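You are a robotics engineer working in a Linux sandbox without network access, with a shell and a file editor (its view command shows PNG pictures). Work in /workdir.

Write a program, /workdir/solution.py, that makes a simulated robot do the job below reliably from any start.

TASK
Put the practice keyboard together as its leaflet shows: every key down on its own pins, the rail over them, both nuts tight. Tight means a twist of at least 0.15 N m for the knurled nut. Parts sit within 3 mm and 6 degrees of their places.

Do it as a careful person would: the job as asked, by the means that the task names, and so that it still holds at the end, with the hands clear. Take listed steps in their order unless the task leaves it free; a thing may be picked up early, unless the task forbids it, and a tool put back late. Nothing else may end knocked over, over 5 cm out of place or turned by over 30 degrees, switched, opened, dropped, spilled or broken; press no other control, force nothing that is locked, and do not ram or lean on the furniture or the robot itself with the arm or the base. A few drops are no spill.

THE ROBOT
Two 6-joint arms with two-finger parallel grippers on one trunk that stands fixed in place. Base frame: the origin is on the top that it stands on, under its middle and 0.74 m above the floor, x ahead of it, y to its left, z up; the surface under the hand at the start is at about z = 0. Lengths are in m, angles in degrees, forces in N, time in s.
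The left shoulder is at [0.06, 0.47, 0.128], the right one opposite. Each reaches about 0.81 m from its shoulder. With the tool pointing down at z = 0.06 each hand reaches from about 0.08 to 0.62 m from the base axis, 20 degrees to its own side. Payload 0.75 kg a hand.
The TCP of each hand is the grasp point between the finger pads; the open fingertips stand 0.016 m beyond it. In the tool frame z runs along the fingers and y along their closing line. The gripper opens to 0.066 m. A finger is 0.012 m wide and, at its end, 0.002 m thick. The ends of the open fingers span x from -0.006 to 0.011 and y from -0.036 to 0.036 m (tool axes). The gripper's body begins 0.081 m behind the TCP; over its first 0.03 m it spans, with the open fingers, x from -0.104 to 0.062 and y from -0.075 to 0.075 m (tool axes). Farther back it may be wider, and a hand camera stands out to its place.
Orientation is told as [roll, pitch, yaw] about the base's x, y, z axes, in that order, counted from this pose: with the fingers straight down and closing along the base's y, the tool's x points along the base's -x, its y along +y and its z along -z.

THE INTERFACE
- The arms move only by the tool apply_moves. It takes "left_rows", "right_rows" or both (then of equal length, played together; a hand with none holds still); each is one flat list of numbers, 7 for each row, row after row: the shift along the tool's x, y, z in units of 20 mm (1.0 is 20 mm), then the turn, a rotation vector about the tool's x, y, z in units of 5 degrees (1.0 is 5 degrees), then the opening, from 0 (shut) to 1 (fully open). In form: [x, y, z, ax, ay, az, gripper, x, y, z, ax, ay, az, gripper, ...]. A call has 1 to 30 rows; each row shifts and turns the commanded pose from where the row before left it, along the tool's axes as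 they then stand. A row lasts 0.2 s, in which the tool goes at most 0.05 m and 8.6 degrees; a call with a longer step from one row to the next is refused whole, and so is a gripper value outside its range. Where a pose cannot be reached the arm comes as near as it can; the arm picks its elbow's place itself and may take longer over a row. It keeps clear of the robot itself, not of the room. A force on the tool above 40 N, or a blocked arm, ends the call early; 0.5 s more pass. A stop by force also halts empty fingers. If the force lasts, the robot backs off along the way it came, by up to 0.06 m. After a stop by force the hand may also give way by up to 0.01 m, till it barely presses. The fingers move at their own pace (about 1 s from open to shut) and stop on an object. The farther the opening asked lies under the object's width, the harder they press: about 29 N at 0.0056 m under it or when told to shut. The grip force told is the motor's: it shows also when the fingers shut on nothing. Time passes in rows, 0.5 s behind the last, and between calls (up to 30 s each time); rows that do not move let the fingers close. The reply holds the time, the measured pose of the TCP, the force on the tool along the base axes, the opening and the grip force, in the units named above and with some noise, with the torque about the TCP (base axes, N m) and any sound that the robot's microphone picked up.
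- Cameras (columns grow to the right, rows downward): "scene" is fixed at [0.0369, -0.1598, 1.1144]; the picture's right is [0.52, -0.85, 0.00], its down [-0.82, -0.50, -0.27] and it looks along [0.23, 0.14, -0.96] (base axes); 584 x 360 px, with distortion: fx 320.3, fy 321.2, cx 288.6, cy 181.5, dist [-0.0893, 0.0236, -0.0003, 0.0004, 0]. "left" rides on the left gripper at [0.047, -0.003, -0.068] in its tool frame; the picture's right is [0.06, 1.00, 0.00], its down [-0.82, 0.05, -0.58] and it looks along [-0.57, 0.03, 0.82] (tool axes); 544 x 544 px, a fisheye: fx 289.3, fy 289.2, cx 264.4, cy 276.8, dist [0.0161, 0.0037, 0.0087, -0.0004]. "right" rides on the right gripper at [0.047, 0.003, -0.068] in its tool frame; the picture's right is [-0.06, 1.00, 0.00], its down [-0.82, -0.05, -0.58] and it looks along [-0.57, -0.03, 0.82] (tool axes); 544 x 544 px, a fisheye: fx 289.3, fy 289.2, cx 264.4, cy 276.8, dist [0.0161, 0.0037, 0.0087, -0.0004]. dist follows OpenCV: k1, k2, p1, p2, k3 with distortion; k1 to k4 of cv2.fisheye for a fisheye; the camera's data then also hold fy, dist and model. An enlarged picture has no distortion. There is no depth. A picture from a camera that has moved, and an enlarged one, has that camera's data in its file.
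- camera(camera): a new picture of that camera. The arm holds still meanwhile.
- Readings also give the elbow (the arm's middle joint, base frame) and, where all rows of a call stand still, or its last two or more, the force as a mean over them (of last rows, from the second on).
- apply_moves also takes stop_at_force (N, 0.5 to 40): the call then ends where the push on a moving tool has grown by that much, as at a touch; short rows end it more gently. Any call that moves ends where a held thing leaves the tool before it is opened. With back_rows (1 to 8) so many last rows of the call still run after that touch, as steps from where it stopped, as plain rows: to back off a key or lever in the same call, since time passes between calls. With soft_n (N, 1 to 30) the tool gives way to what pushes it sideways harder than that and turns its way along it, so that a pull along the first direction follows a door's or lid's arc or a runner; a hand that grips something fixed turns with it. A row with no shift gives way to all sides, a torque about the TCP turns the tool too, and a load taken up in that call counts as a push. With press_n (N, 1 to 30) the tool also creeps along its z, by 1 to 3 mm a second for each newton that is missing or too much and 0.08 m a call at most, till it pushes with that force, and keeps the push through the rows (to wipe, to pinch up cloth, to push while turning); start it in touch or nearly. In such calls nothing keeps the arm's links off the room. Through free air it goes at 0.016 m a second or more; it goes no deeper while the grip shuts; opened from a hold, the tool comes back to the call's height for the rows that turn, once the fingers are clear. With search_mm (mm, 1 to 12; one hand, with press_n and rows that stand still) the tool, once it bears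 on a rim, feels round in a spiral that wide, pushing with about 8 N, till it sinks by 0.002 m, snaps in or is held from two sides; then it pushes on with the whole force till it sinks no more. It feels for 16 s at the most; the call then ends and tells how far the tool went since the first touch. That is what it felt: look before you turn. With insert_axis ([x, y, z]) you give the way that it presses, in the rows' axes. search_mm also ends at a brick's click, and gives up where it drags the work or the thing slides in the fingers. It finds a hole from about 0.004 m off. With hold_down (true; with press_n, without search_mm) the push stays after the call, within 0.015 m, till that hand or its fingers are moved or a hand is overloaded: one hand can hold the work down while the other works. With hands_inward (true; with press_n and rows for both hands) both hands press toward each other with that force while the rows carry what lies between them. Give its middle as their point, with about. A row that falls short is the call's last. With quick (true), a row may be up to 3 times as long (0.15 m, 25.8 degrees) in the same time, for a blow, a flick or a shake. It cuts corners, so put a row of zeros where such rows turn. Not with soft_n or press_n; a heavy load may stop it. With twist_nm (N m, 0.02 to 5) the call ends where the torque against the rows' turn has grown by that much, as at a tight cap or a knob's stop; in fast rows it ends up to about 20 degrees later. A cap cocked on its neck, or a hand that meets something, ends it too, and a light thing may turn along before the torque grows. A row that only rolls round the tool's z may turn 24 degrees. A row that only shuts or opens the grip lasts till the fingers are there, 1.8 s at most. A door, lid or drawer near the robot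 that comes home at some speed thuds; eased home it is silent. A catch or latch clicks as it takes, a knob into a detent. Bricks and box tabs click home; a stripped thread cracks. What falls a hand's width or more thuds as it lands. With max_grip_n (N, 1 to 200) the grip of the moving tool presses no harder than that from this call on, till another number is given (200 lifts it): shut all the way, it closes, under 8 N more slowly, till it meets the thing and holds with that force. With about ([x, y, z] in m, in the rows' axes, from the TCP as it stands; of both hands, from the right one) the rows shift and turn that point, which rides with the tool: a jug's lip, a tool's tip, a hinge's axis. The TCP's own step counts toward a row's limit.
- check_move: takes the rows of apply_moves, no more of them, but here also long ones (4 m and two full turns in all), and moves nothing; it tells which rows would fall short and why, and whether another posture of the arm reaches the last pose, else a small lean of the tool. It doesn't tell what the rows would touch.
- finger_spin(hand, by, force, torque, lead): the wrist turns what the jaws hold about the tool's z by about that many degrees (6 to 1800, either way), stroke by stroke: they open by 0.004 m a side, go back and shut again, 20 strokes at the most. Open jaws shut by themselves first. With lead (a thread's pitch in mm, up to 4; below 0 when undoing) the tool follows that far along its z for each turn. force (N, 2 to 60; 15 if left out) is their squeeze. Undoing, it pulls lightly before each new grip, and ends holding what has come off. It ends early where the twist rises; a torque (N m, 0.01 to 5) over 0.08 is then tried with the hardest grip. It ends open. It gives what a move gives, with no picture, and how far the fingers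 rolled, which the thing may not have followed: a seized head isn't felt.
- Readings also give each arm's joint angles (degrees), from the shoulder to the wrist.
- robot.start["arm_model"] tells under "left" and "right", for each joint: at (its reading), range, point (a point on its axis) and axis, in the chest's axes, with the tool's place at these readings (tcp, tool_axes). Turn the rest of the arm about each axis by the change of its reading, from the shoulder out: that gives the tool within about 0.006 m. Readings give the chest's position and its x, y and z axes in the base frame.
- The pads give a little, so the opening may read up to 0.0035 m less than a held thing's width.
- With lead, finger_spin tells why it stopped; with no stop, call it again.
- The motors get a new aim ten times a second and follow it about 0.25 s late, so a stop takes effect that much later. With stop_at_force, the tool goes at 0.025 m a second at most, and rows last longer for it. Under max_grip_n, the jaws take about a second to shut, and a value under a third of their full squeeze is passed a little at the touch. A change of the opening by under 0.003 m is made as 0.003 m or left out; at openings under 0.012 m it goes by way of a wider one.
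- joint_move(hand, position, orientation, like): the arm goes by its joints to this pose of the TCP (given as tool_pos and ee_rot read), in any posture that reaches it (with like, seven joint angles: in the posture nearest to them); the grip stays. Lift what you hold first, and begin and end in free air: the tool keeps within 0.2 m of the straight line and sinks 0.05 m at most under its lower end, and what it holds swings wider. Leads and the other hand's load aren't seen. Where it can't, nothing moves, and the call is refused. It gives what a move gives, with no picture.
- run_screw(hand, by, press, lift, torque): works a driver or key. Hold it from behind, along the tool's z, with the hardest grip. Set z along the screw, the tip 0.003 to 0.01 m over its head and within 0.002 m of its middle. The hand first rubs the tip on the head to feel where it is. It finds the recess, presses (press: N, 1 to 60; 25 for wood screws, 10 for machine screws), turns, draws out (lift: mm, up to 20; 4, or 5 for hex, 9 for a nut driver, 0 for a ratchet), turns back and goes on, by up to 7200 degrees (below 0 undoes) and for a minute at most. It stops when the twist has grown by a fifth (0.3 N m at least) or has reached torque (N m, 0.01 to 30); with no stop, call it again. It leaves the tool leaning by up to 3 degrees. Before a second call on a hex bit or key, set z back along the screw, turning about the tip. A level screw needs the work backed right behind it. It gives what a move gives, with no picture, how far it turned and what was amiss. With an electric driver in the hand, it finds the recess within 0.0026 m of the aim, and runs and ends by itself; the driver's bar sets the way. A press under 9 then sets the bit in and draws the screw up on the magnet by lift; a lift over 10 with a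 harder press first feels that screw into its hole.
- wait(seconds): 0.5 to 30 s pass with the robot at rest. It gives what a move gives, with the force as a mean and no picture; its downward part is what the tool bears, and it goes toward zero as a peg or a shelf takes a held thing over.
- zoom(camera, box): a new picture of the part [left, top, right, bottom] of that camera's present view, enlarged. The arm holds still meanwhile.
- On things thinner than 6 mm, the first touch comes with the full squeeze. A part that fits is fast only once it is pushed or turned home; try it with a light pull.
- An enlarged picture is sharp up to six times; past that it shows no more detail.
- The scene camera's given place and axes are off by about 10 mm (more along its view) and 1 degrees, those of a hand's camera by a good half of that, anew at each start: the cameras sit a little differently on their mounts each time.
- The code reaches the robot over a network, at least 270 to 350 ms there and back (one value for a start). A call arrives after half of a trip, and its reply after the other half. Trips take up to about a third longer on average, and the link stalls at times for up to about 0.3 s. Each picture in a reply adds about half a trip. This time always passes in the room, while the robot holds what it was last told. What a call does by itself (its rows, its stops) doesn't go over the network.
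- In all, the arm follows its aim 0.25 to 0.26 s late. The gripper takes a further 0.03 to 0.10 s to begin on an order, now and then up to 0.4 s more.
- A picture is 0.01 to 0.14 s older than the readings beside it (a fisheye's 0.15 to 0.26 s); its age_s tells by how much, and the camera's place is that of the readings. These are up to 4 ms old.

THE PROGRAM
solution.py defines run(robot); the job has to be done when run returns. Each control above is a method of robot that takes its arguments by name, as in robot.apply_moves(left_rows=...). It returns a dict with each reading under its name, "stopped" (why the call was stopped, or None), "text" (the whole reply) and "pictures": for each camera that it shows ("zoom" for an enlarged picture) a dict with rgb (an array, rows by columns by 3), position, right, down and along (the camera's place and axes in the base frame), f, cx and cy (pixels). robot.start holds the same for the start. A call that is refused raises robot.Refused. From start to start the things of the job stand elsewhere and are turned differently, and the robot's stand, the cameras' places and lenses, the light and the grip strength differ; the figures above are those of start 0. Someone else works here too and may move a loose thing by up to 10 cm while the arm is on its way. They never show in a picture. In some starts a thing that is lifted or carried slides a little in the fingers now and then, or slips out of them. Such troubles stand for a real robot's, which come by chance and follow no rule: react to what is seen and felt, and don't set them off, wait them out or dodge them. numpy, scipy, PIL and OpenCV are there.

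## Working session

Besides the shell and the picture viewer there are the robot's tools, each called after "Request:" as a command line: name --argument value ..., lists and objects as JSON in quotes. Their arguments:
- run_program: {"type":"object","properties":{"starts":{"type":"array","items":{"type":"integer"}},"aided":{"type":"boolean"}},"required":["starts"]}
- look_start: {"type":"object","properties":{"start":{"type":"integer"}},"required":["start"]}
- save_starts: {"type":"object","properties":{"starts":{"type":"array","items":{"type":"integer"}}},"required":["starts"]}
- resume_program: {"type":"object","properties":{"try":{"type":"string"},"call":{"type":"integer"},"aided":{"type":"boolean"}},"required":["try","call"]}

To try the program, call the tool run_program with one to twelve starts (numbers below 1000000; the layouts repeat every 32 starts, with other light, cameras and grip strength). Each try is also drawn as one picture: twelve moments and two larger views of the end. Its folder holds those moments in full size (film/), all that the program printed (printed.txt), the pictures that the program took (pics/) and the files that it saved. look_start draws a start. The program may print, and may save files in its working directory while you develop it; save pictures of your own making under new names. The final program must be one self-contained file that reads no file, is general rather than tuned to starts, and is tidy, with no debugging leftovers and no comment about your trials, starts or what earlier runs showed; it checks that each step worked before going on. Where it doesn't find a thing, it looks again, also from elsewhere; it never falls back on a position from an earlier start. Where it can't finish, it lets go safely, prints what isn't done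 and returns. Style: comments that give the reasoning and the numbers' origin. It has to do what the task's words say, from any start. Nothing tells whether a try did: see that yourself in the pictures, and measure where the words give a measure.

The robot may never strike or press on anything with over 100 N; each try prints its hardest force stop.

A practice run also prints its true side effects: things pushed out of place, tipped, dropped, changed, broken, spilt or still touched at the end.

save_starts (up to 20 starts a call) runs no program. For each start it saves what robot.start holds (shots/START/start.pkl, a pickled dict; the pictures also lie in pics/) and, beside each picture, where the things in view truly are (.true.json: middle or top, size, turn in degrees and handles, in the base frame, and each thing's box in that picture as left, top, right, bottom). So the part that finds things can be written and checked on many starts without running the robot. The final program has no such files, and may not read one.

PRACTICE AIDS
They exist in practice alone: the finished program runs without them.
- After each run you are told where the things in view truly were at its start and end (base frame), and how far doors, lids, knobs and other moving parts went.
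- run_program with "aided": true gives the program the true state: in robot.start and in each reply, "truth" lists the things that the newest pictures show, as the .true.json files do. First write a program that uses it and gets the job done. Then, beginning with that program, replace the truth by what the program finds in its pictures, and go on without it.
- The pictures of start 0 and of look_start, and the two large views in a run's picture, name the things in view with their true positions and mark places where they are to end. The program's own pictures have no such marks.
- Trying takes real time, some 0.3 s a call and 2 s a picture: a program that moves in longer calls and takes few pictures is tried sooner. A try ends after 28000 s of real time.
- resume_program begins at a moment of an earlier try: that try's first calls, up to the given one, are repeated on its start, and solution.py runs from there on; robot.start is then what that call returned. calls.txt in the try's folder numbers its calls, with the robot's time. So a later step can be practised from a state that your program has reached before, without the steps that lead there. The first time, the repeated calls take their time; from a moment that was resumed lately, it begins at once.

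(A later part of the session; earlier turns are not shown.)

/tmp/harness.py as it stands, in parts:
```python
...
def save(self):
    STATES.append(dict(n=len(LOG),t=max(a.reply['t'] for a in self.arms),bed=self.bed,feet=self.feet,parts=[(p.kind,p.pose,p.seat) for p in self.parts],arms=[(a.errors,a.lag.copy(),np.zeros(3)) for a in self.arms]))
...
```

View /workdir/pics/end_hand.png

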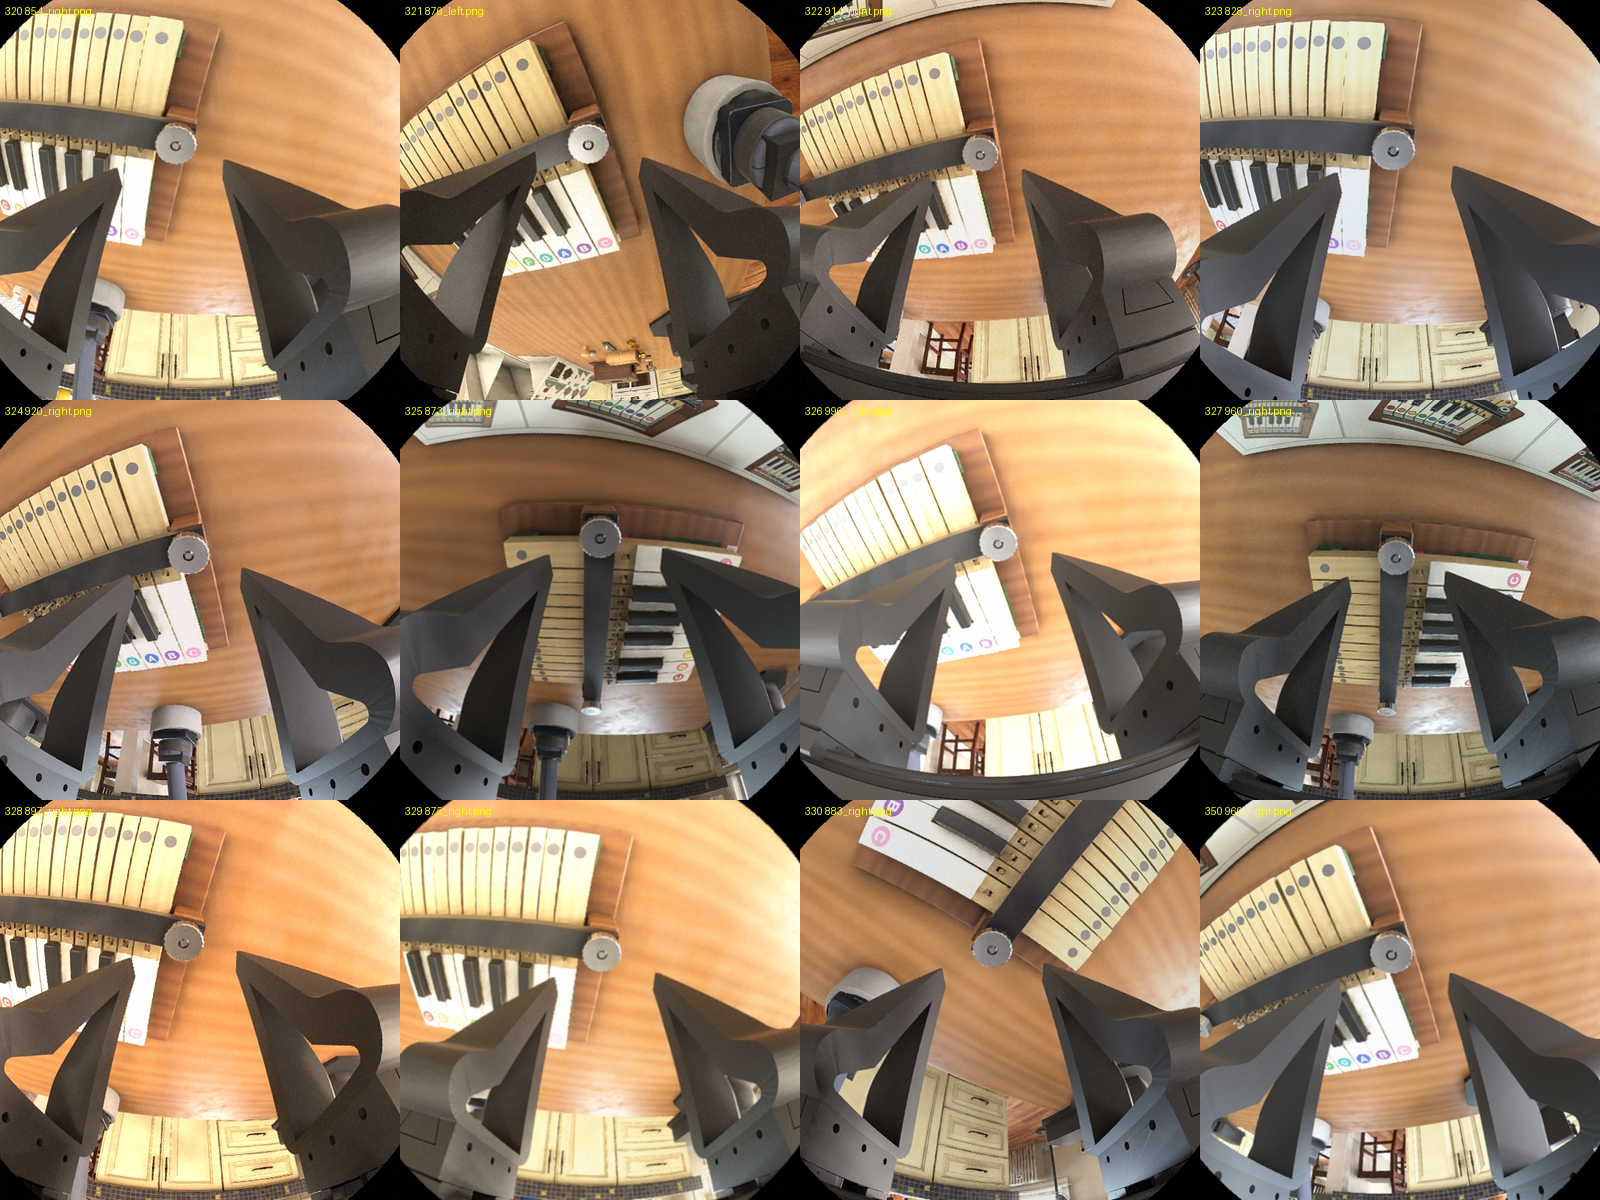

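View /workdir/pics/end_film.png

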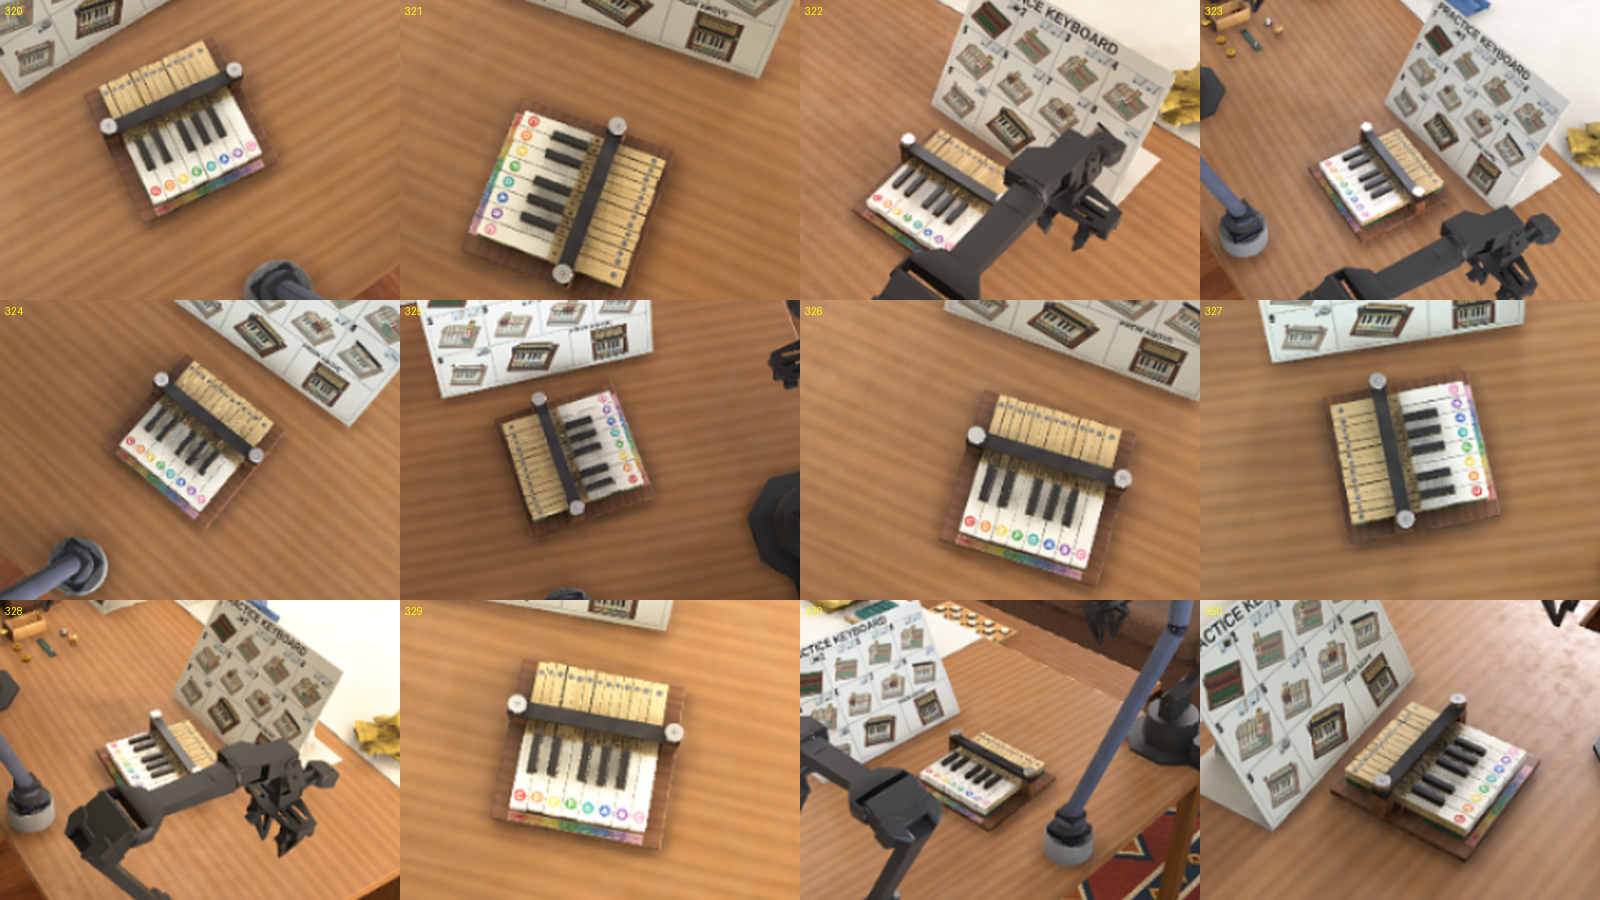

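Request:
run_program --starts '[331,333,367,337,339,340,341,343,345,347,349,351]' --aided false

```text
start 331: the program ran to its end; ended at 1901 s after 856 calls; force stops 0; side effects: none; picture: runs/039_start331/film.png
truly, at the start (base frame, m): key bed middle [0.3, -0.233, 0.038], turned -3.0 degrees; red dot key middle [0.305, -0.488, 0.009], turned -86.0 degrees; sharp key middle [0.331, -0.01, 0.014], turned -92.0 degrees; orange dot key middle [0.292, 0.196, 0.009], turned 84.0 degrees; sharp key middle [0.345, -0.442, 0.014], turned -90.0 degrees; yellow dot key middle [0.3, 0.083, 0.009], turned -90.0 degrees; green dot key middle [0.254, -0.638, 0.009], turned -89.0 degrees; sharp key middle [0.378, -0.688, 0.014], turned -102.0 degrees; teal dot key middle [0.299, -0.053, 0.009], turned -88.0 degrees; sharp key middle [0.454, 0.142, 0.014], turned -92.0 degrees; blue dot key middle [0.323, -0.404, 0.009], turned -93.0 degrees; sharp key middle [0.328, -0.534, 0.014], turned -88.0 degrees; purple dot key middle [0.264, -0.578, 0.009], turned -94.0 degrees; pink dot key middle [0.281, 0.033, 0.009], turned 93.0 degrees; key stop rail middle [0.467, -0.032, 0.006], turned -90.0 degrees; knurled nut middle [0.513, -0.476, 0.007], turned 17.0 degrees
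truly, at the end (base frame, m): key bed middle [0.3, -0.235, 0.038], turned -2.0 degrees; red dot key middle [0.218, -0.229, 0.033], turned -2.0 degrees; sharp key middle [0.324, -0.207, 0.038], turned -2.0 degrees; orange dot key middle [0.241, -0.23, 0.033], turned -2.0 degrees; sharp key middle [0.256, -0.205, 0.038], turned -2.0 degrees; yellow dot key middle [0.265, -0.231, 0.033], turned -3.0 degrees; green dot key middle [0.288, -0.232, 0.033], turned -2.0 degrees; sharp key middle [0.297, -0.207, 0.038], turned -2.0 degrees; teal dot key middle [0.312, -0.233, 0.033], turned -3.0 degrees; sharp key middle [0.351, -0.209, 0.038], turned -3.0 degrees; blue dot key middle [0.335, -0.234, 0.033], turned -2.0 degrees; sharp key middle [0.229, -0.202, 0.038], turned -3.0 degrees; purple dot key middle [0.358, -0.235, 0.033], turned -2.0 degrees; pink dot key middle [0.382, -0.236, 0.033], turned -2.0 degrees; key stop rail middle [0.302, -0.203, 0.055], turned -2.0 degrees; knurled nut middle [0.193, -0.2, 0.068], turned 138.0 degrees
yellow: stopped in row 6 (left hand): the held thing left the tool; the commanded pose is now the measured one
pink: it is not where it was
pink: it is not where it was
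A nut is tight; it stood 0.32 and 0.38 N m.
A nut is tight; it stood 0.30 and 0.34 N m.
The keyboard is together and both nuts are tight.

start 333: the program ran to its end; ended at 1886 s after 856 calls; force stops 0; side effects: none; picture: runs/039_start333/film.png
truly, at the start (base frame, m): key bed middle [0.321, -0.023, 0.038], turned -88.0 degrees; red dot key middle [0.314, -0.285, 0.009], turned -86.0 degrees; sharp key middle [0.345, 0.192, 0.014], turned -90.0 degrees; orange dot key middle [0.429, 0.442, 0.009], turned -103.0 degrees; sharp key middle [0.369, -0.236, 0.014], turned -88.0 degrees; yellow dot key middle [0.269, 0.276, 0.009], turned -90.0 degrees; green dot key middle [0.33, -0.445, 0.009], turned -87.0 degrees; sharp key middle [0.351, -0.492, 0.014], turned 96.0 degrees; teal dot key middle [0.324, 0.141, 0.009], turned -83.0 degrees; sharp key middle [0.305, 0.33, 0.014], turned -103.0 degrees; blue dot key middle [0.341, -0.187, 0.009], turned -97.0 degrees; sharp key middle [0.363, -0.34, 0.014], turned -87.0 degrees; purple dot key middle [0.328, -0.386, 0.009], turned -94.0 degrees; pink dot key middle [0.319, 0.232, 0.009], turned -90.0 degrees; key stop rail middle [0.57, 0.274, 0.006], turned 169.0 degrees; knurled nut middle [0.586, -0.327, 0.007], turned 143.0 degrees
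truly, at the end (base frame, m): key bed middle [0.321, -0.022, 0.038], turned -88.0 degrees; red dot key middle [0.321, 0.06, 0.033], turned -88.0 degrees; sharp key middle [0.349, 0.023, 0.038], turned -88.0 degrees; orange dot key middle [0.322, 0.036, 0.033], turned -89.0 degrees; sharp key middle [0.35, -0.045, 0.038], turned -88.0 degrees; yellow dot key middle [0.324, 0.013, 0.033], turned -88.0 degrees; green dot key middle [0.324, -0.011, 0.033], turned -88.0 degrees; sharp key middle [0.351, -0.072, 0.038], turned -88.0 degrees; teal dot key middle [0.323, -0.034, 0.033], turned -88.0 degrees; sharp key middle [0.347, 0.051, 0.038], turned -88.0 degrees; blue dot key middle [0.325, -0.057, 0.033], turned -88.0 degrees; sharp key middle [0.348, -0.018, 0.038], turned -88.0 degrees; purple dot key middle [0.327, -0.081, 0.033], turned -88.0 degrees; pink dot key middle [0.327, -0.104, 0.033], turned -88.0 degrees; key stop rail middle [0.352, -0.021, 0.055], turned 92.0 degrees; knurled nut middle [0.348, 0.087, 0.068], turned -156.0 degrees
pink: it is not where it was
A nut is tight; it stood 0.30 and 0.25 N m.
A nut is tight; it stood 0.30 and 0.28 N m.
The keyboard is together and both nuts are tight.

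start 367: the program ran to its end; ended at 1858 s after 841 calls; force stops 0; side effects: none; picture: runs/039_start367/film.png
truly, at the start (base frame, m): key bed middle [0.252, -0.223, 0.038], turned 81.0 degrees; red dot key middle [0.305, -0.481, 0.009], turned -88.0 degrees; sharp key middle [0.275, 0.103, 0.014], turned -88.0 degrees; orange dot key middle [0.263, 0.163, 0.009], turned -92.0 degrees; sharp key middle [0.334, -0.435, 0.014], turned 97.0 degrees; yellow dot key middle [0.529, 0.167, 0.009], turned 160.0 degrees; green dot key middle [0.244, -0.666, 0.009], turned 81.0 degrees; sharp key middle [0.585, -0.534, 0.014], turned -25.0 degrees; teal dot key middle [0.283, -0.057, 0.009], turned -89.0 degrees; sharp key middle [0.227, 0.22, 0.014], turned -102.0 degrees; blue dot key middle [0.32, -0.393, 0.009], turned -90.0 degrees; sharp key middle [0.305, -0.53, 0.014], turned -84.0 degrees; purple dot key middle [0.305, -0.577, 0.009], turned -89.0 degrees; pink dot key middle [0.288, 0.008, 0.009], turned -101.0 degrees; key stop rail middle [0.424, -0.217, 0.006], turned -88.0 degrees; knurled nut middle [0.399, -0.653, 0.007], turned 75.0 degrees
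truly, at the end (base frame, m): key bed middle [0.251, -0.224, 0.038], turned 81.0 degrees; red dot key middle [0.235, -0.305, 0.033], turned 81.0 degrees; sharp key middle [0.227, -0.197, 0.038], turned 81.0 degrees; orange dot key middle [0.238, -0.282, 0.033], turned 81.0 degrees; sharp key middle [0.223, -0.223, 0.038], turned 80.0 degrees; yellow dot key middle [0.243, -0.259, 0.033], turned 81.0 degrees; green dot key middle [0.246, -0.236, 0.033], turned 81.0 degrees; sharp key middle [0.216, -0.264, 0.038], turned 80.0 degrees; teal dot key middle [0.251, -0.213, 0.033], turned 81.0 degrees; sharp key middle [0.232, -0.17, 0.038], turned 81.0 degrees; blue dot key middle [0.254, -0.189, 0.033], turned 81.0 degrees; sharp key middle [0.212, -0.292, 0.038], turned 80.0 degrees; purple dot key middle [0.259, -0.166, 0.033], turned 81.0 degrees; pink dot key middle [0.262, -0.143, 0.033], turned 81.0 degrees; key stop rail middle [0.222, -0.22, 0.055], turned -99.0 degrees; knurled nut middle [0.238, -0.113, 0.068], turned -86.0 degrees
A nut is tight; it stood 0.32 and 0.33 N m.
A nut is tight; it stood 0.33 and 0.36 N m.
The keyboard is together and both nuts are tight.

start 337: the program ran to its end; ended at 1729 s after 801 calls; force stops 0; side effects: none; picture: runs/039_start337/film.png
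truly, at the start (base frame, m): key bed middle [0.302, -0.015, 0.038], turned -94.0 degrees; red dot key middle [0.271, -0.29, 0.009], turned -83.0 degrees; sharp key middle [0.462, 0.09, 0.014], turned -177.0 degrees; orange dot key middle [0.316, 0.372, 0.009], turned -90.0 degrees; sharp key middle [0.281, -0.231, 0.014], turned -89.0 degrees; yellow dot key middle [0.323, 0.291, 0.009], turned -83.0 degrees; green dot key middle [0.296, -0.446, 0.009], turned 100.0 degrees; sharp key middle [0.566, -0.398, 0.014], turned 178.0 degrees; teal dot key middle [0.216, 0.15, 0.009], turned -92.0 degrees; sharp key middle [0.272, 0.442, 0.014], turned 72.0 degrees; blue dot key middle [0.28, -0.18, 0.009], turned -94.0 degrees; sharp key middle [0.345, -0.336, 0.014], turned -90.0 degrees; purple dot key middle [0.307, -0.375, 0.009], turned -90.0 degrees; pink dot key middle [0.203, 0.205, 0.009], turned -95.0 degrees; key stop rail middle [0.468, 0.315, 0.006], turned -95.0 degrees; knurled nut middle [0.418, -0.191, 0.007], turned -92.0 degrees
truly, at the end (base frame, m): key bed middle [0.303, -0.015, 0.038], turned -94.0 degrees; red dot key middle [0.312, 0.066, 0.033], turned -94.0 degrees; sharp key middle [0.328, -0.067, 0.038], turned -93.0 degrees; orange dot key middle [0.31, 0.044, 0.033], turned -94.0 degrees; sharp key middle [0.333, -0.014, 0.038], turned -93.0 degrees; yellow dot key middle [0.308, 0.02, 0.033], turned -94.0 degrees; green dot key middle [0.307, -0.004, 0.033], turned -93.0 degrees; sharp key middle [0.33, -0.04, 0.038], turned -94.0 degrees; teal dot key middle [0.305, -0.027, 0.033], turned -93.0 degrees; sharp key middle [0.337, 0.055, 0.038], turned -94.0 degrees; blue dot key middle [0.304, -0.051, 0.033], turned -94.0 degrees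; sharp key middle [0.336, 0.027, 0.038], turned -94.0 degrees; purple dot key middle [0.303, -0.074, 0.033], turned -93.0 degrees; pink dot key middle [0.302, -0.097, 0.033], turned -93.0 degrees; key stop rail middle [0.335, -0.018, 0.055], turned 86.0 degrees; knurled nut middle [0.342, 0.091, 0.068], turned -17.0 degrees
A nut is tight; it stood 0.32 and 0.31 N m.
A nut is tight; it stood 0.32 and 0.30 N m.
The keyboard is together and both nuts are tight.

start 339: the program ran to its end; ended at 1931 s after 871 calls; force stops 0; side effects: none; picture: runs/039_start339/film.png
truly, at the start (base frame, m): key bed middle [0.241, -0.122, 0.038], turned -82.0 degrees; red dot key middle [0.254, -0.395, 0.009], turned -92.0 degrees; sharp key middle [0.272, 0.092, 0.014], turned -89.0 degrees; orange dot key middle [0.185, 0.325, 0.009], turned -101.0 degrees; sharp key middle [0.268, -0.352, 0.014], turned -87.0 degrees; yellow dot key middle [0.205, 0.182, 0.009], turned -87.0 degrees; green dot key middle [0.265, -0.544, 0.009], turned -84.0 degrees; sharp key middle [0.281, -0.596, 0.014], turned 87.0 degrees; teal dot key middle [0.241, 0.05, 0.009], turned -93.0 degrees; sharp key middle [0.146, 0.248, 0.014], turned 74.0 degrees; blue dot key middle [0.259, -0.294, 0.009], turned -91.0 degrees; sharp key middle [0.37, -0.434, 0.014], turned 92.0 degrees; purple dot key middle [0.299, -0.482, 0.009], turned -94.0 degrees; pink dot key middle [0.291, 0.131, 0.009], turned -92.0 degrees; key stop rail middle [0.433, 0.191, 0.006], turned -91.0 degrees; knurled nut middle [0.404, -0.531, 0.007], turned 85.0 degrees
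truly, at the end (base frame, m): key bed middle [0.24, -0.123, 0.038], turned -83.0 degrees; red dot key middle [0.233, -0.042, 0.033], turned -83.0 degrees; sharp key middle [0.271, -0.143, 0.038], turned -83.0 degrees; orange dot key middle [0.236, -0.065, 0.033], turned -82.0 degrees; sharp key middle [0.259, -0.047, 0.038], turned -83.0 degrees; yellow dot key middle [0.239, -0.088, 0.033], turned -83.0 degrees; green dot key middle [0.241, -0.111, 0.033], turned -83.0 degrees; sharp key middle [0.263, -0.076, 0.038], turned -83.0 degrees; teal dot key middle [0.245, -0.135, 0.033], turned -83.0 degrees; sharp key middle [0.275, -0.169, 0.038], turned -82.0 degrees; blue dot key middle [0.248, -0.158, 0.033], turned -83.0 degrees; sharp key middle [0.268, -0.117, 0.038], turned -83.0 degrees; purple dot key middle [0.25, -0.182, 0.033], turned -83.0 degrees; pink dot key middle [0.254, -0.205, 0.033], turned -83.0 degrees; key stop rail middle [0.271, -0.12, 0.055], turned -83.0 degrees; knurled nut middle [0.257, -0.012, 0.068], turned -63.0 degrees
red: it has turned too far in the fingers
A nut is tight; it stood 0.31 and 0.33 N m.
A nut is tight; it stood 0.33 and 0.32 N m.
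The keyboard is together and both nuts are tight.

start 340: the program ran to its end; ended at 2746 s after 1178 calls; force stops 0; side effects: none; picture: runs/039_start340/film.png
truly, at the start (base frame, m): key bed middle [0.321, -0.021, 0.038], turned -94.0 degrees; red dot key middle [0.325, -0.26, 0.009], turned -82.0 degrees; sharp key middle [0.298, 0.184, 0.014], turned -91.0 degrees; orange dot key middle [0.331, 0.411, 0.009], turned -96.0 degrees; sharp key middle [0.482, -0.193, 0.014], turned -7.0 degrees; yellow dot key middle [0.314, 0.484, 0.009], turned 89.0 degrees; green dot key middle [0.294, -0.427, 0.009], turned -96.0 degrees; sharp key middle [0.317, -0.496, 0.014], turned -85.0 degrees; teal dot key middle [0.319, 0.143, 0.009], turned -90.0 degrees; sharp key middle [0.347, 0.331, 0.014], turned -80.0 degrees; blue dot key middle [0.334, -0.187, 0.009], turned -88.0 degrees; sharp key middle [0.325, -0.335, 0.014], turned 91.0 degrees; purple dot key middle [0.32, -0.378, 0.009], turned -90.0 degrees; pink dot key middle [0.233, 0.252, 0.009], turned -103.0 degrees; key stop rail middle [0.569, 0.323, 0.006], turned 144.0 degrees; knurled nut middle [0.513, -0.424, 0.007], turned 10.0 degrees
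truly, at the end (base frame, m): key bed middle [0.321, -0.021, 0.038], turned -94.0 degrees; red dot key middle [0.33, 0.061, 0.033], turned -94.0 degrees; sharp key middle [0.355, 0.049, 0.038], turned -94.0 degrees; orange dot key middle [0.33, 0.038, 0.033], turned -94.0 degrees; sharp key middle [0.347, -0.046, 0.038], turned -94.0 degrees; yellow dot key middle [0.327, 0.014, 0.033], turned -94.0 degrees; green dot key middle [0.325, -0.01, 0.033], turned -94.0 degrees; sharp key middle [0.349, -0.02, 0.038], turned -94.0 degrees; teal dot key middle [0.323, -0.033, 0.033], turned -94.0 degrees; sharp key middle [0.345, -0.073, 0.038], turned -94.0 degrees; blue dot key middle [0.321, -0.057, 0.033], turned -95.0 degrees; sharp key middle [0.354, 0.021, 0.038], turned -94.0 degrees; purple dot key middle [0.319, -0.079, 0.033], turned -94.0 degrees; pink dot key middle [0.318, -0.103, 0.033], turned -94.0 degrees; key stop rail middle [0.351, -0.024, 0.055], turned 86.0 degrees; knurled nut middle [0.36, 0.085, 0.068], turned 70.0 degrees
pink: it is not where it was
pink: the fingers closed to 26 mm
A nut is tight; it stood 0.30 and 0.35 N m.
nut: stopped in row 6 (right hand): the held thing left the tool; the commanded pose is now the measured one
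A nut is tight; it stood 0.32 and 0.30 N m.
The keyboard is together and both nuts are tight.

start 341: the program ran to its end; ended at 1905 s after 877 calls; force stops 0; side effects: none; picture: runs/039_start341/film.png
truly, at the start (base frame, m): key bed middle [0.327, -0.063, 0.038], turned -90.0 degrees; red dot key middle [0.307, -0.339, 0.009], turned -94.0 degrees; sharp key middle [0.338, 0.145, 0.014], turned -92.0 degrees; orange dot key middle [0.262, 0.397, 0.009], turned -95.0 degrees; sharp key middle [0.325, -0.285, 0.014], turned -96.0 degrees; yellow dot key middle [0.326, 0.244, 0.009], turned -89.0 degrees; green dot key middle [0.31, -0.498, 0.009], turned -94.0 degrees; sharp key middle [0.39, -0.548, 0.014], turned -88.0 degrees; teal dot key middle [0.297, 0.097, 0.009], turned -86.0 degrees; sharp key middle [0.323, 0.283, 0.014], turned -92.0 degrees; blue dot key middle [0.267, -0.237, 0.009], turned -92.0 degrees; sharp key middle [0.379, -0.384, 0.014], turned -91.0 degrees; purple dot key middle [0.303, -0.445, 0.009], turned -89.0 degrees; pink dot key middle [0.299, 0.193, 0.009], turned -86.0 degrees; key stop rail middle [0.488, 0.229, 0.006], turned -90.0 degrees; knurled nut middle [0.452, -0.23, 0.007], turned 66.0 degrees
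truly, at the end (base frame, m): key bed middle [0.326, -0.063, 0.038], turned -90.0 degrees; red dot key middle [0.329, 0.019, 0.033], turned -91.0 degrees; sharp key middle [0.355, -0.114, 0.038], turned -91.0 degrees; orange dot key middle [0.331, -0.004, 0.033], turned -90.0 degrees; sharp key middle [0.356, -0.087, 0.038], turned -90.0 degrees; yellow dot key middle [0.329, -0.028, 0.033], turned -90.0 degrees; green dot key middle [0.33, -0.051, 0.033], turned -90.0 degrees; sharp key middle [0.356, -0.019, 0.038], turned -90.0 degrees; teal dot key middle [0.331, -0.075, 0.033], turned -90.0 degrees; sharp key middle [0.355, 0.01, 0.038], turned -90.0 degrees; blue dot key middle [0.33, -0.098, 0.033], turned -91.0 degrees; sharp key middle [0.355, -0.059, 0.038], turned -89.0 degrees; purple dot key middle [0.329, -0.122, 0.033], turned -90.0 degrees; pink dot key middle [0.328, -0.146, 0.033], turned -91.0 degrees; key stop rail middle [0.358, -0.064, 0.055], turned -90.0 degrees; knurled nut middle [0.358, 0.044, 0.068], turned 125.0 degrees
A nut is tight; it stood 0.38 and 0.35 N m.
A nut is tight; it stood 0.32 and 0.35 N m.
The keyboard is together and both nuts are tight.

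start 343: the program ran to its end; ended at 1996 s after 872 calls; force stops 0; side effects: none; picture: runs/039_start343/film.png
truly, at the start (base frame, m): key bed middle [0.298, -0.128, 0.038], turned -99.0 degrees; red dot key middle [0.398, -0.389, 0.009], turned 85.0 degrees; sharp key middle [0.466, 0.007, 0.014], turned -1.0 degrees; orange dot key middle [0.101, 0.268, 0.009], turned -115.0 degrees; sharp key middle [0.371, -0.345, 0.014], turned -90.0 degrees; yellow dot key middle [0.25, 0.179, 0.009], turned -92.0 degrees; green dot key middle [0.352, -0.539, 0.009], turned -89.0 degrees; sharp key middle [0.33, -0.589, 0.014], turned -91.0 degrees; teal dot key middle [0.279, 0.074, 0.009], turned -85.0 degrees; sharp key middle [0.336, 0.287, 0.014], turned -115.0 degrees; blue dot key middle [0.298, -0.306, 0.009], turned -92.0 degrees; sharp key middle [0.332, -0.434, 0.014], turned -87.0 degrees; purple dot key middle [0.321, -0.486, 0.009], turned -95.0 degrees; pink dot key middle [0.344, 0.128, 0.009], turned -87.0 degrees; key stop rail middle [0.565, 0.233, 0.006], turned -98.0 degrees; knurled nut middle [0.47, -0.123, 0.007], turned -169.0 degrees
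truly, at the end (base frame, m): key bed middle [0.298, -0.129, 0.038], turned -99.0 degrees; red dot key middle [0.315, -0.048, 0.033], turned -100.0 degrees; sharp key middle [0.318, -0.183, 0.038], turned -100.0 degrees; orange dot key middle [0.311, -0.071, 0.033], turned -99.0 degrees; sharp key middle [0.338, -0.061, 0.038], turned -100.0 degrees; yellow dot key middle [0.308, -0.095, 0.033], turned -100.0 degrees; green dot key middle [0.303, -0.118, 0.033], turned -100.0 degrees; sharp key middle [0.334, -0.089, 0.038], turned -99.0 degrees; teal dot key middle [0.299, -0.141, 0.033], turned -100.0 degrees; sharp key middle [0.322, -0.157, 0.038], turned -100.0 degrees; blue dot key middle [0.296, -0.164, 0.033], turned -100.0 degrees; sharp key middle [0.327, -0.13, 0.038], turned -99.0 degrees; purple dot key middle [0.291, -0.187, 0.033], turned -100.0 degrees; pink dot key middle [0.287, -0.21, 0.033], turned -99.0 degrees; key stop rail middle [0.329, -0.134, 0.055], turned -100.0 degrees; knurled nut middle [0.311, -0.24, 0.068], turned 32.0 degrees
red: it is not where it was
sharp: it is not where it was
A nut is tight; it stood 0.30 and 0.33 N m.
A nut is tight; it stood 0.33 and 0.33 N m.
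The keyboard is together and both nuts are tight.

start 345: the program ran to its end; ended at 1683 s after 800 calls; force stops 0; side effects: none; picture: runs/039_start345/film.png
truly, at the start (base frame, m): key bed middle [0.291, -0.027, 0.038], turned -80.0 degrees; red dot key middle [0.292, -0.318, 0.009], turned -84.0 degrees; sharp key middle [0.345, 0.192, 0.014], turned -90.0 degrees; orange dot key middle [0.299, 0.413, 0.009], turned -66.0 degrees; sharp key middle [0.303, -0.253, 0.014], turned -76.0 degrees; yellow dot key middle [0.243, 0.286, 0.009], turned -83.0 degrees; green dot key middle [0.32, -0.44, 0.009], turned -90.0 degrees; sharp key middle [0.323, -0.497, 0.014], turned -72.0 degrees; teal dot key middle [0.275, 0.158, 0.009], turned -89.0 degrees; sharp key middle [0.345, 0.338, 0.014], turned -90.0 degrees; blue dot key middle [0.32, -0.193, 0.009], turned -90.0 degrees; sharp key middle [0.576, -0.301, 0.014], turned 118.0 degrees; purple dot key middle [0.324, -0.391, 0.009], turned -94.0 degrees; pink dot key middle [0.27, 0.225, 0.009], turned -90.0 degrees; key stop rail middle [0.533, 0.379, 0.006], turned -118.0 degrees; knurled nut middle [0.477, -0.455, 0.007], turned 55.0 degrees
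truly, at the end (base frame, m): key bed middle [0.289, -0.028, 0.038], turned -81.0 degrees; red dot key middle [0.28, 0.054, 0.033], turned -81.0 degrees; sharp key middle [0.321, -0.046, 0.038], turned -81.0 degrees; orange dot key middle [0.283, 0.031, 0.033], turned -81.0 degrees; sharp key middle [0.312, 0.021, 0.038], turned -81.0 degrees; yellow dot key middle [0.286, 0.007, 0.033], turned -81.0 degrees; green dot key middle [0.291, -0.016, 0.033], turned -80.0 degrees; sharp key middle [0.316, -0.019, 0.038], turned -80.0 degrees; teal dot key middle [0.294, -0.039, 0.033], turned -81.0 degrees; sharp key middle [0.307, 0.049, 0.038], turned -81.0 degrees; blue dot key middle [0.297, -0.063, 0.033], turned -81.0 degrees; sharp key middle [0.325, -0.073, 0.038], turned -81.0 degrees; purple dot key middle [0.301, -0.086, 0.033], turned -81.0 degrees; pink dot key middle [0.305, -0.109, 0.033], turned -81.0 degrees; key stop rail middle [0.319, -0.024, 0.055], turned 99.0 degrees; knurled nut middle [0.337, -0.13, 0.068], turned -110.0 degrees
A nut is tight; it stood 0.32 and 0.33 N m.
A nut is tight; it stood 0.36 and 0.33 N m.
The keyboard is together and both nuts are tight.

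start 347: the program ran to its end; ended at 2149 s after 979 calls; force stops 0; side effects: none; picture: runs/039_start347/film.png
truly, at the start (base frame, m): key bed middle [0.317, -0.231, 0.038], turned -90.0 degrees; red dot key middle [0.312, -0.497, 0.009], turned -87.0 degrees; sharp key middle [0.374, -0.012, 0.014], turned -92.0 degrees; orange dot key middle [0.236, 0.236, 0.009], turned -96.0 degrees; sharp key middle [0.387, -0.445, 0.014], turned -87.0 degrees; yellow dot key middle [0.201, 0.099, 0.009], turned -91.0 degrees; green dot key middle [0.232, -0.637, 0.009], turned -90.0 degrees; sharp key middle [0.477, -0.65, 0.014], turned -65.0 degrees; teal dot key middle [0.246, -0.056, 0.009], turned -88.0 degrees; sharp key middle [0.274, 0.159, 0.014], turned -84.0 degrees; blue dot key middle [0.358, -0.398, 0.009], turned -85.0 degrees; sharp key middle [0.345, -0.536, 0.014], turned -90.0 degrees; purple dot key middle [0.433, -0.578, 0.009], turned -89.0 degrees; pink dot key middle [0.255, 0.036, 0.009], turned -96.0 degrees; key stop rail middle [0.526, 0.178, 0.006], turned -77.0 degrees; knurled nut middle [0.469, -0.254, 0.007], turned -130.0 degrees
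truly, at the end (base frame, m): key bed middle [0.316, -0.232, 0.038], turned -90.0 degrees; red dot key middle [0.319, -0.15, 0.033], turned -90.0 degrees; sharp key middle [0.344, -0.228, 0.038], turned -90.0 degrees; orange dot key middle [0.32, -0.173, 0.033], turned -90.0 degrees; sharp key middle [0.344, -0.282, 0.038], turned -89.0 degrees; yellow dot key middle [0.319, -0.197, 0.033], turned -90.0 degrees; green dot key middle [0.32, -0.22, 0.033], turned -89.0 degrees; sharp key middle [0.345, -0.186, 0.038], turned -90.0 degrees; teal dot key middle [0.319, -0.243, 0.033], turned -89.0 degrees; sharp key middle [0.344, -0.255, 0.038], turned -90.0 degrees; blue dot key middle [0.319, -0.267, 0.033], turned -90.0 degrees; sharp key middle [0.344, -0.159, 0.038], turned -90.0 degrees; purple dot key middle [0.32, -0.29, 0.033], turned -90.0 degrees; pink dot key middle [0.321, -0.314, 0.033], turned -89.0 degrees; key stop rail middle [0.348, -0.231, 0.055], turned 90.0 degrees; knurled nut middle [0.347, -0.124, 0.068], turned 83.0 degrees
sharp: stopped in row 6 (right hand): the held thing left the tool; the commanded pose is now the measured one
rail: stopped in row 6 (left hand): the held thing left the tool; the commanded pose is now the measured one
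A nut is tight; it stood 0.33 and 0.31 N m.
A nut is tight; it stood 0.32 and 0.34 N m.
The keyboard is together and both nuts are tight.

start 349: the program ran to its end; ended at 1793 s after 820 calls; force stops 0; side effects: none; picture: runs/039_start349/film.png
truly, at the start (base frame, m): key bed middle [0.247, -0.041, 0.038], turned 89.0 degrees; red dot key middle [0.22, -0.237, 0.009], turned -88.0 degrees; sharp key middle [0.35, 0.198, 0.014], turned -89.0 degrees; orange dot key middle [0.331, 0.433, 0.009], turned -116.0 degrees; sharp key middle [0.577, -0.378, 0.014], turned 72.0 degrees; yellow dot key middle [0.468, -0.015, 0.009], turned 1.0 degrees; green dot key middle [0.309, -0.445, 0.009], turned 91.0 degrees; sharp key middle [0.342, -0.487, 0.014], turned -87.0 degrees; teal dot key middle [0.318, 0.145, 0.009], turned -83.0 degrees; sharp key middle [0.279, 0.336, 0.014], turned -79.0 degrees; blue dot key middle [0.339, -0.192, 0.009], turned -90.0 degrees; sharp key middle [0.221, -0.322, 0.014], turned -80.0 degrees; purple dot key middle [0.294, -0.386, 0.009], turned -80.0 degrees; pink dot key middle [0.302, 0.252, 0.009], turned -95.0 degrees; key stop rail middle [0.482, 0.226, 0.006], turned -87.0 degrees; knurled nut middle [0.415, -0.118, 0.007], turned -21.0 degrees
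truly, at the end (base frame, m): key bed middle [0.246, -0.042, 0.038], turned 89.0 degrees; red dot key middle [0.243, -0.124, 0.033], turned 90.0 degrees; sharp key middle [0.218, 0.008, 0.038], turned 90.0 degrees; orange dot key middle [0.243, -0.101, 0.033], turned 89.0 degrees; sharp key middle [0.219, -0.046, 0.038], turned 90.0 degrees; yellow dot key middle [0.243, -0.078, 0.033], turned 90.0 degrees; green dot key middle [0.243, -0.054, 0.033], turned 90.0 degrees; sharp key middle [0.216, -0.087, 0.038], turned 90.0 degrees; teal dot key middle [0.243, -0.031, 0.033], turned 89.0 degrees; sharp key middle [0.219, -0.019, 0.038], turned 90.0 degrees; blue dot key middle [0.244, -0.007, 0.033], turned 90.0 degrees; sharp key middle [0.218, -0.115, 0.038], turned 90.0 degrees; purple dot key middle [0.243, 0.016, 0.033], turned 89.0 degrees; pink dot key middle [0.244, 0.04, 0.033], turned 89.0 degrees; key stop rail middle [0.214, -0.041, 0.055], turned 89.0 degrees; knurled nut middle [0.214, -0.15, 0.068], turned -171.0 degrees
sharp: it has turned too far in the fingers
A nut is tight; it stood 0.31 and 0.31 N m.
A nut is tight; it stood 0.34 and 0.33 N m.
The keyboard is together and both nuts are tight.

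start 351: the program ran to its end; ended at 1793 s after 833 calls; force stops 0; side effects: none; picture: runs/039_start351/film.png
truly, at the start (base frame, m): key bed middle [0.236, -0.108, 0.038], turned -88.0 degrees; red dot key middle [0.314, -0.369, 0.009], turned -94.0 degrees; sharp key middle [0.568, 0.184, 0.014], turned 30.0 degrees; orange dot key middle [0.257, 0.292, 0.009], turned -80.0 degrees; sharp key middle [0.459, -0.328, 0.014], turned -7.0 degrees; yellow dot key middle [0.245, 0.166, 0.009], turned -82.0 degrees; green dot key middle [0.297, -0.542, 0.009], turned -89.0 degrees; sharp key middle [0.359, -0.594, 0.014], turned -83.0 degrees; teal dot key middle [0.306, 0.079, 0.009], turned -88.0 degrees; sharp key middle [0.312, 0.218, 0.014], turned -86.0 degrees; blue dot key middle [0.281, -0.271, 0.009], turned -84.0 degrees; sharp key middle [0.326, -0.411, 0.014], turned -88.0 degrees; purple dot key middle [0.315, -0.5, 0.009], turned -91.0 degrees; pink dot key middle [0.235, 0.361, 0.009], turned 92.0 degrees; key stop rail middle [0.463, 0.178, 0.006], turned -88.0 degrees; knurled nut middle [0.527, -0.43, 0.007], turned -101.0 degrees
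truly, at the end (base frame, m): key bed middle [0.236, -0.108, 0.038], turned -88.0 degrees; red dot key middle [0.237, -0.026, 0.033], turned -88.0 degrees; sharp key middle [0.267, -0.157, 0.038], turned -87.0 degrees; orange dot key middle [0.237, -0.05, 0.033], turned -88.0 degrees; sharp key middle [0.265, -0.104, 0.038], turned -88.0 degrees; yellow dot key middle [0.237, -0.073, 0.033], turned -87.0 degrees; green dot key middle [0.239, -0.096, 0.033], turned -88.0 degrees; sharp key middle [0.264, -0.063, 0.038], turned -88.0 degrees; teal dot key middle [0.241, -0.12, 0.033], turned -88.0 degrees; sharp key middle [0.266, -0.13, 0.038], turned -87.0 degrees; blue dot key middle [0.242, -0.143, 0.033], turned -88.0 degrees; sharp key middle [0.262, -0.035, 0.038], turned -89.0 degrees; purple dot key middle [0.242, -0.167, 0.033], turned -88.0 degrees; pink dot key middle [0.243, -0.191, 0.033], turned -89.0 degrees; key stop rail middle [0.267, -0.108, 0.055], turned -88.0 degrees; knurled nut middle [0.263, 0.001, 0.068], turned -11.0 degrees
A nut is tight; it stood 0.29 and 0.31 N m.
A nut is tight; it stood 0.32 and 0.24 N m.
The keyboard is together and both nuts are tight.
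```

```bash
cd /workdir; cmp solution.py dev/final_038.py && cmp solution.py runs/039_start351/solution.py && echo "solution.py is the file that ran"; python3 - <<'E'
from PIL import Image, ImageDraw
import glob
runs=sorted(glob.glob('runs/039_start*'))
W=400
m=Image.new('RGB',(4*W,3*W))
n=Image.new('RGB',(4*400,3*300))
for i,r in enumerate(runs):
    ps=sorted((p for p in glob.glob(r+'/pics/*') if p.endswith(('.png','.jpg'))), key=lambda p:int(p.split('/')[-1].split('_')[0]))
    im=Image.open(ps[-1]).convert('RGB').resize((W,W),Image.LANCZOS)
    ImageDraw.Draw(im).text((5,5),r[-3:]+' '+ps[-1].split('/')[-1],fill='yellow')
    m.paste(im,(i%4*W,i//4*W))
    f=sorted(glob.glob(r+'/film/*'))[-1]
    im=Image.open(f).convert('RGB').crop((220,110,460,290)).resize((400,300),Image.LANCZOS)
    ImageDraw.Draw(im).text((5,5),r[-3:],fill='yellow')
    n.paste(im,(i%4*400,i//4*300))
m.save('pics/end_hand2.png'); n.save('pics/end_film2.png')
E
echo "--- troubles over both batches"
for k in "left the tool\|slipped out" "not where it was" "turned too far" "fingers closed to"; do echo "$k: $(cat runs/03[89]_start*/printed.txt | grep -c "$k") events in $(grep -l "$k" runs/03[89]_start*/printed.txt | wc -l) tries"; done
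echo "all: $(cat runs/03[89]_start*/printed.txt | grep -vc -e 'A nut is tight' -e 'keyboard is together')"
cat runs/03[89]_start*/printed.txt | grep -o '0\.[0-9][0-9]' | sort | sed -n '1p;$p'; cat runs/03[89]_start*/printed.txt | grep -c 'A nut is tight'
```

```text
solution.py is the file that ran
--- troubles over both batches
left the tool\|slipped out: 10 events in 6 tries
not where it was: 12 events in 9 tries
turned too far: 3 events in 3 tries
fingers closed to: 2 events in 2 tries
all: 27
0.24
0.38
48
```

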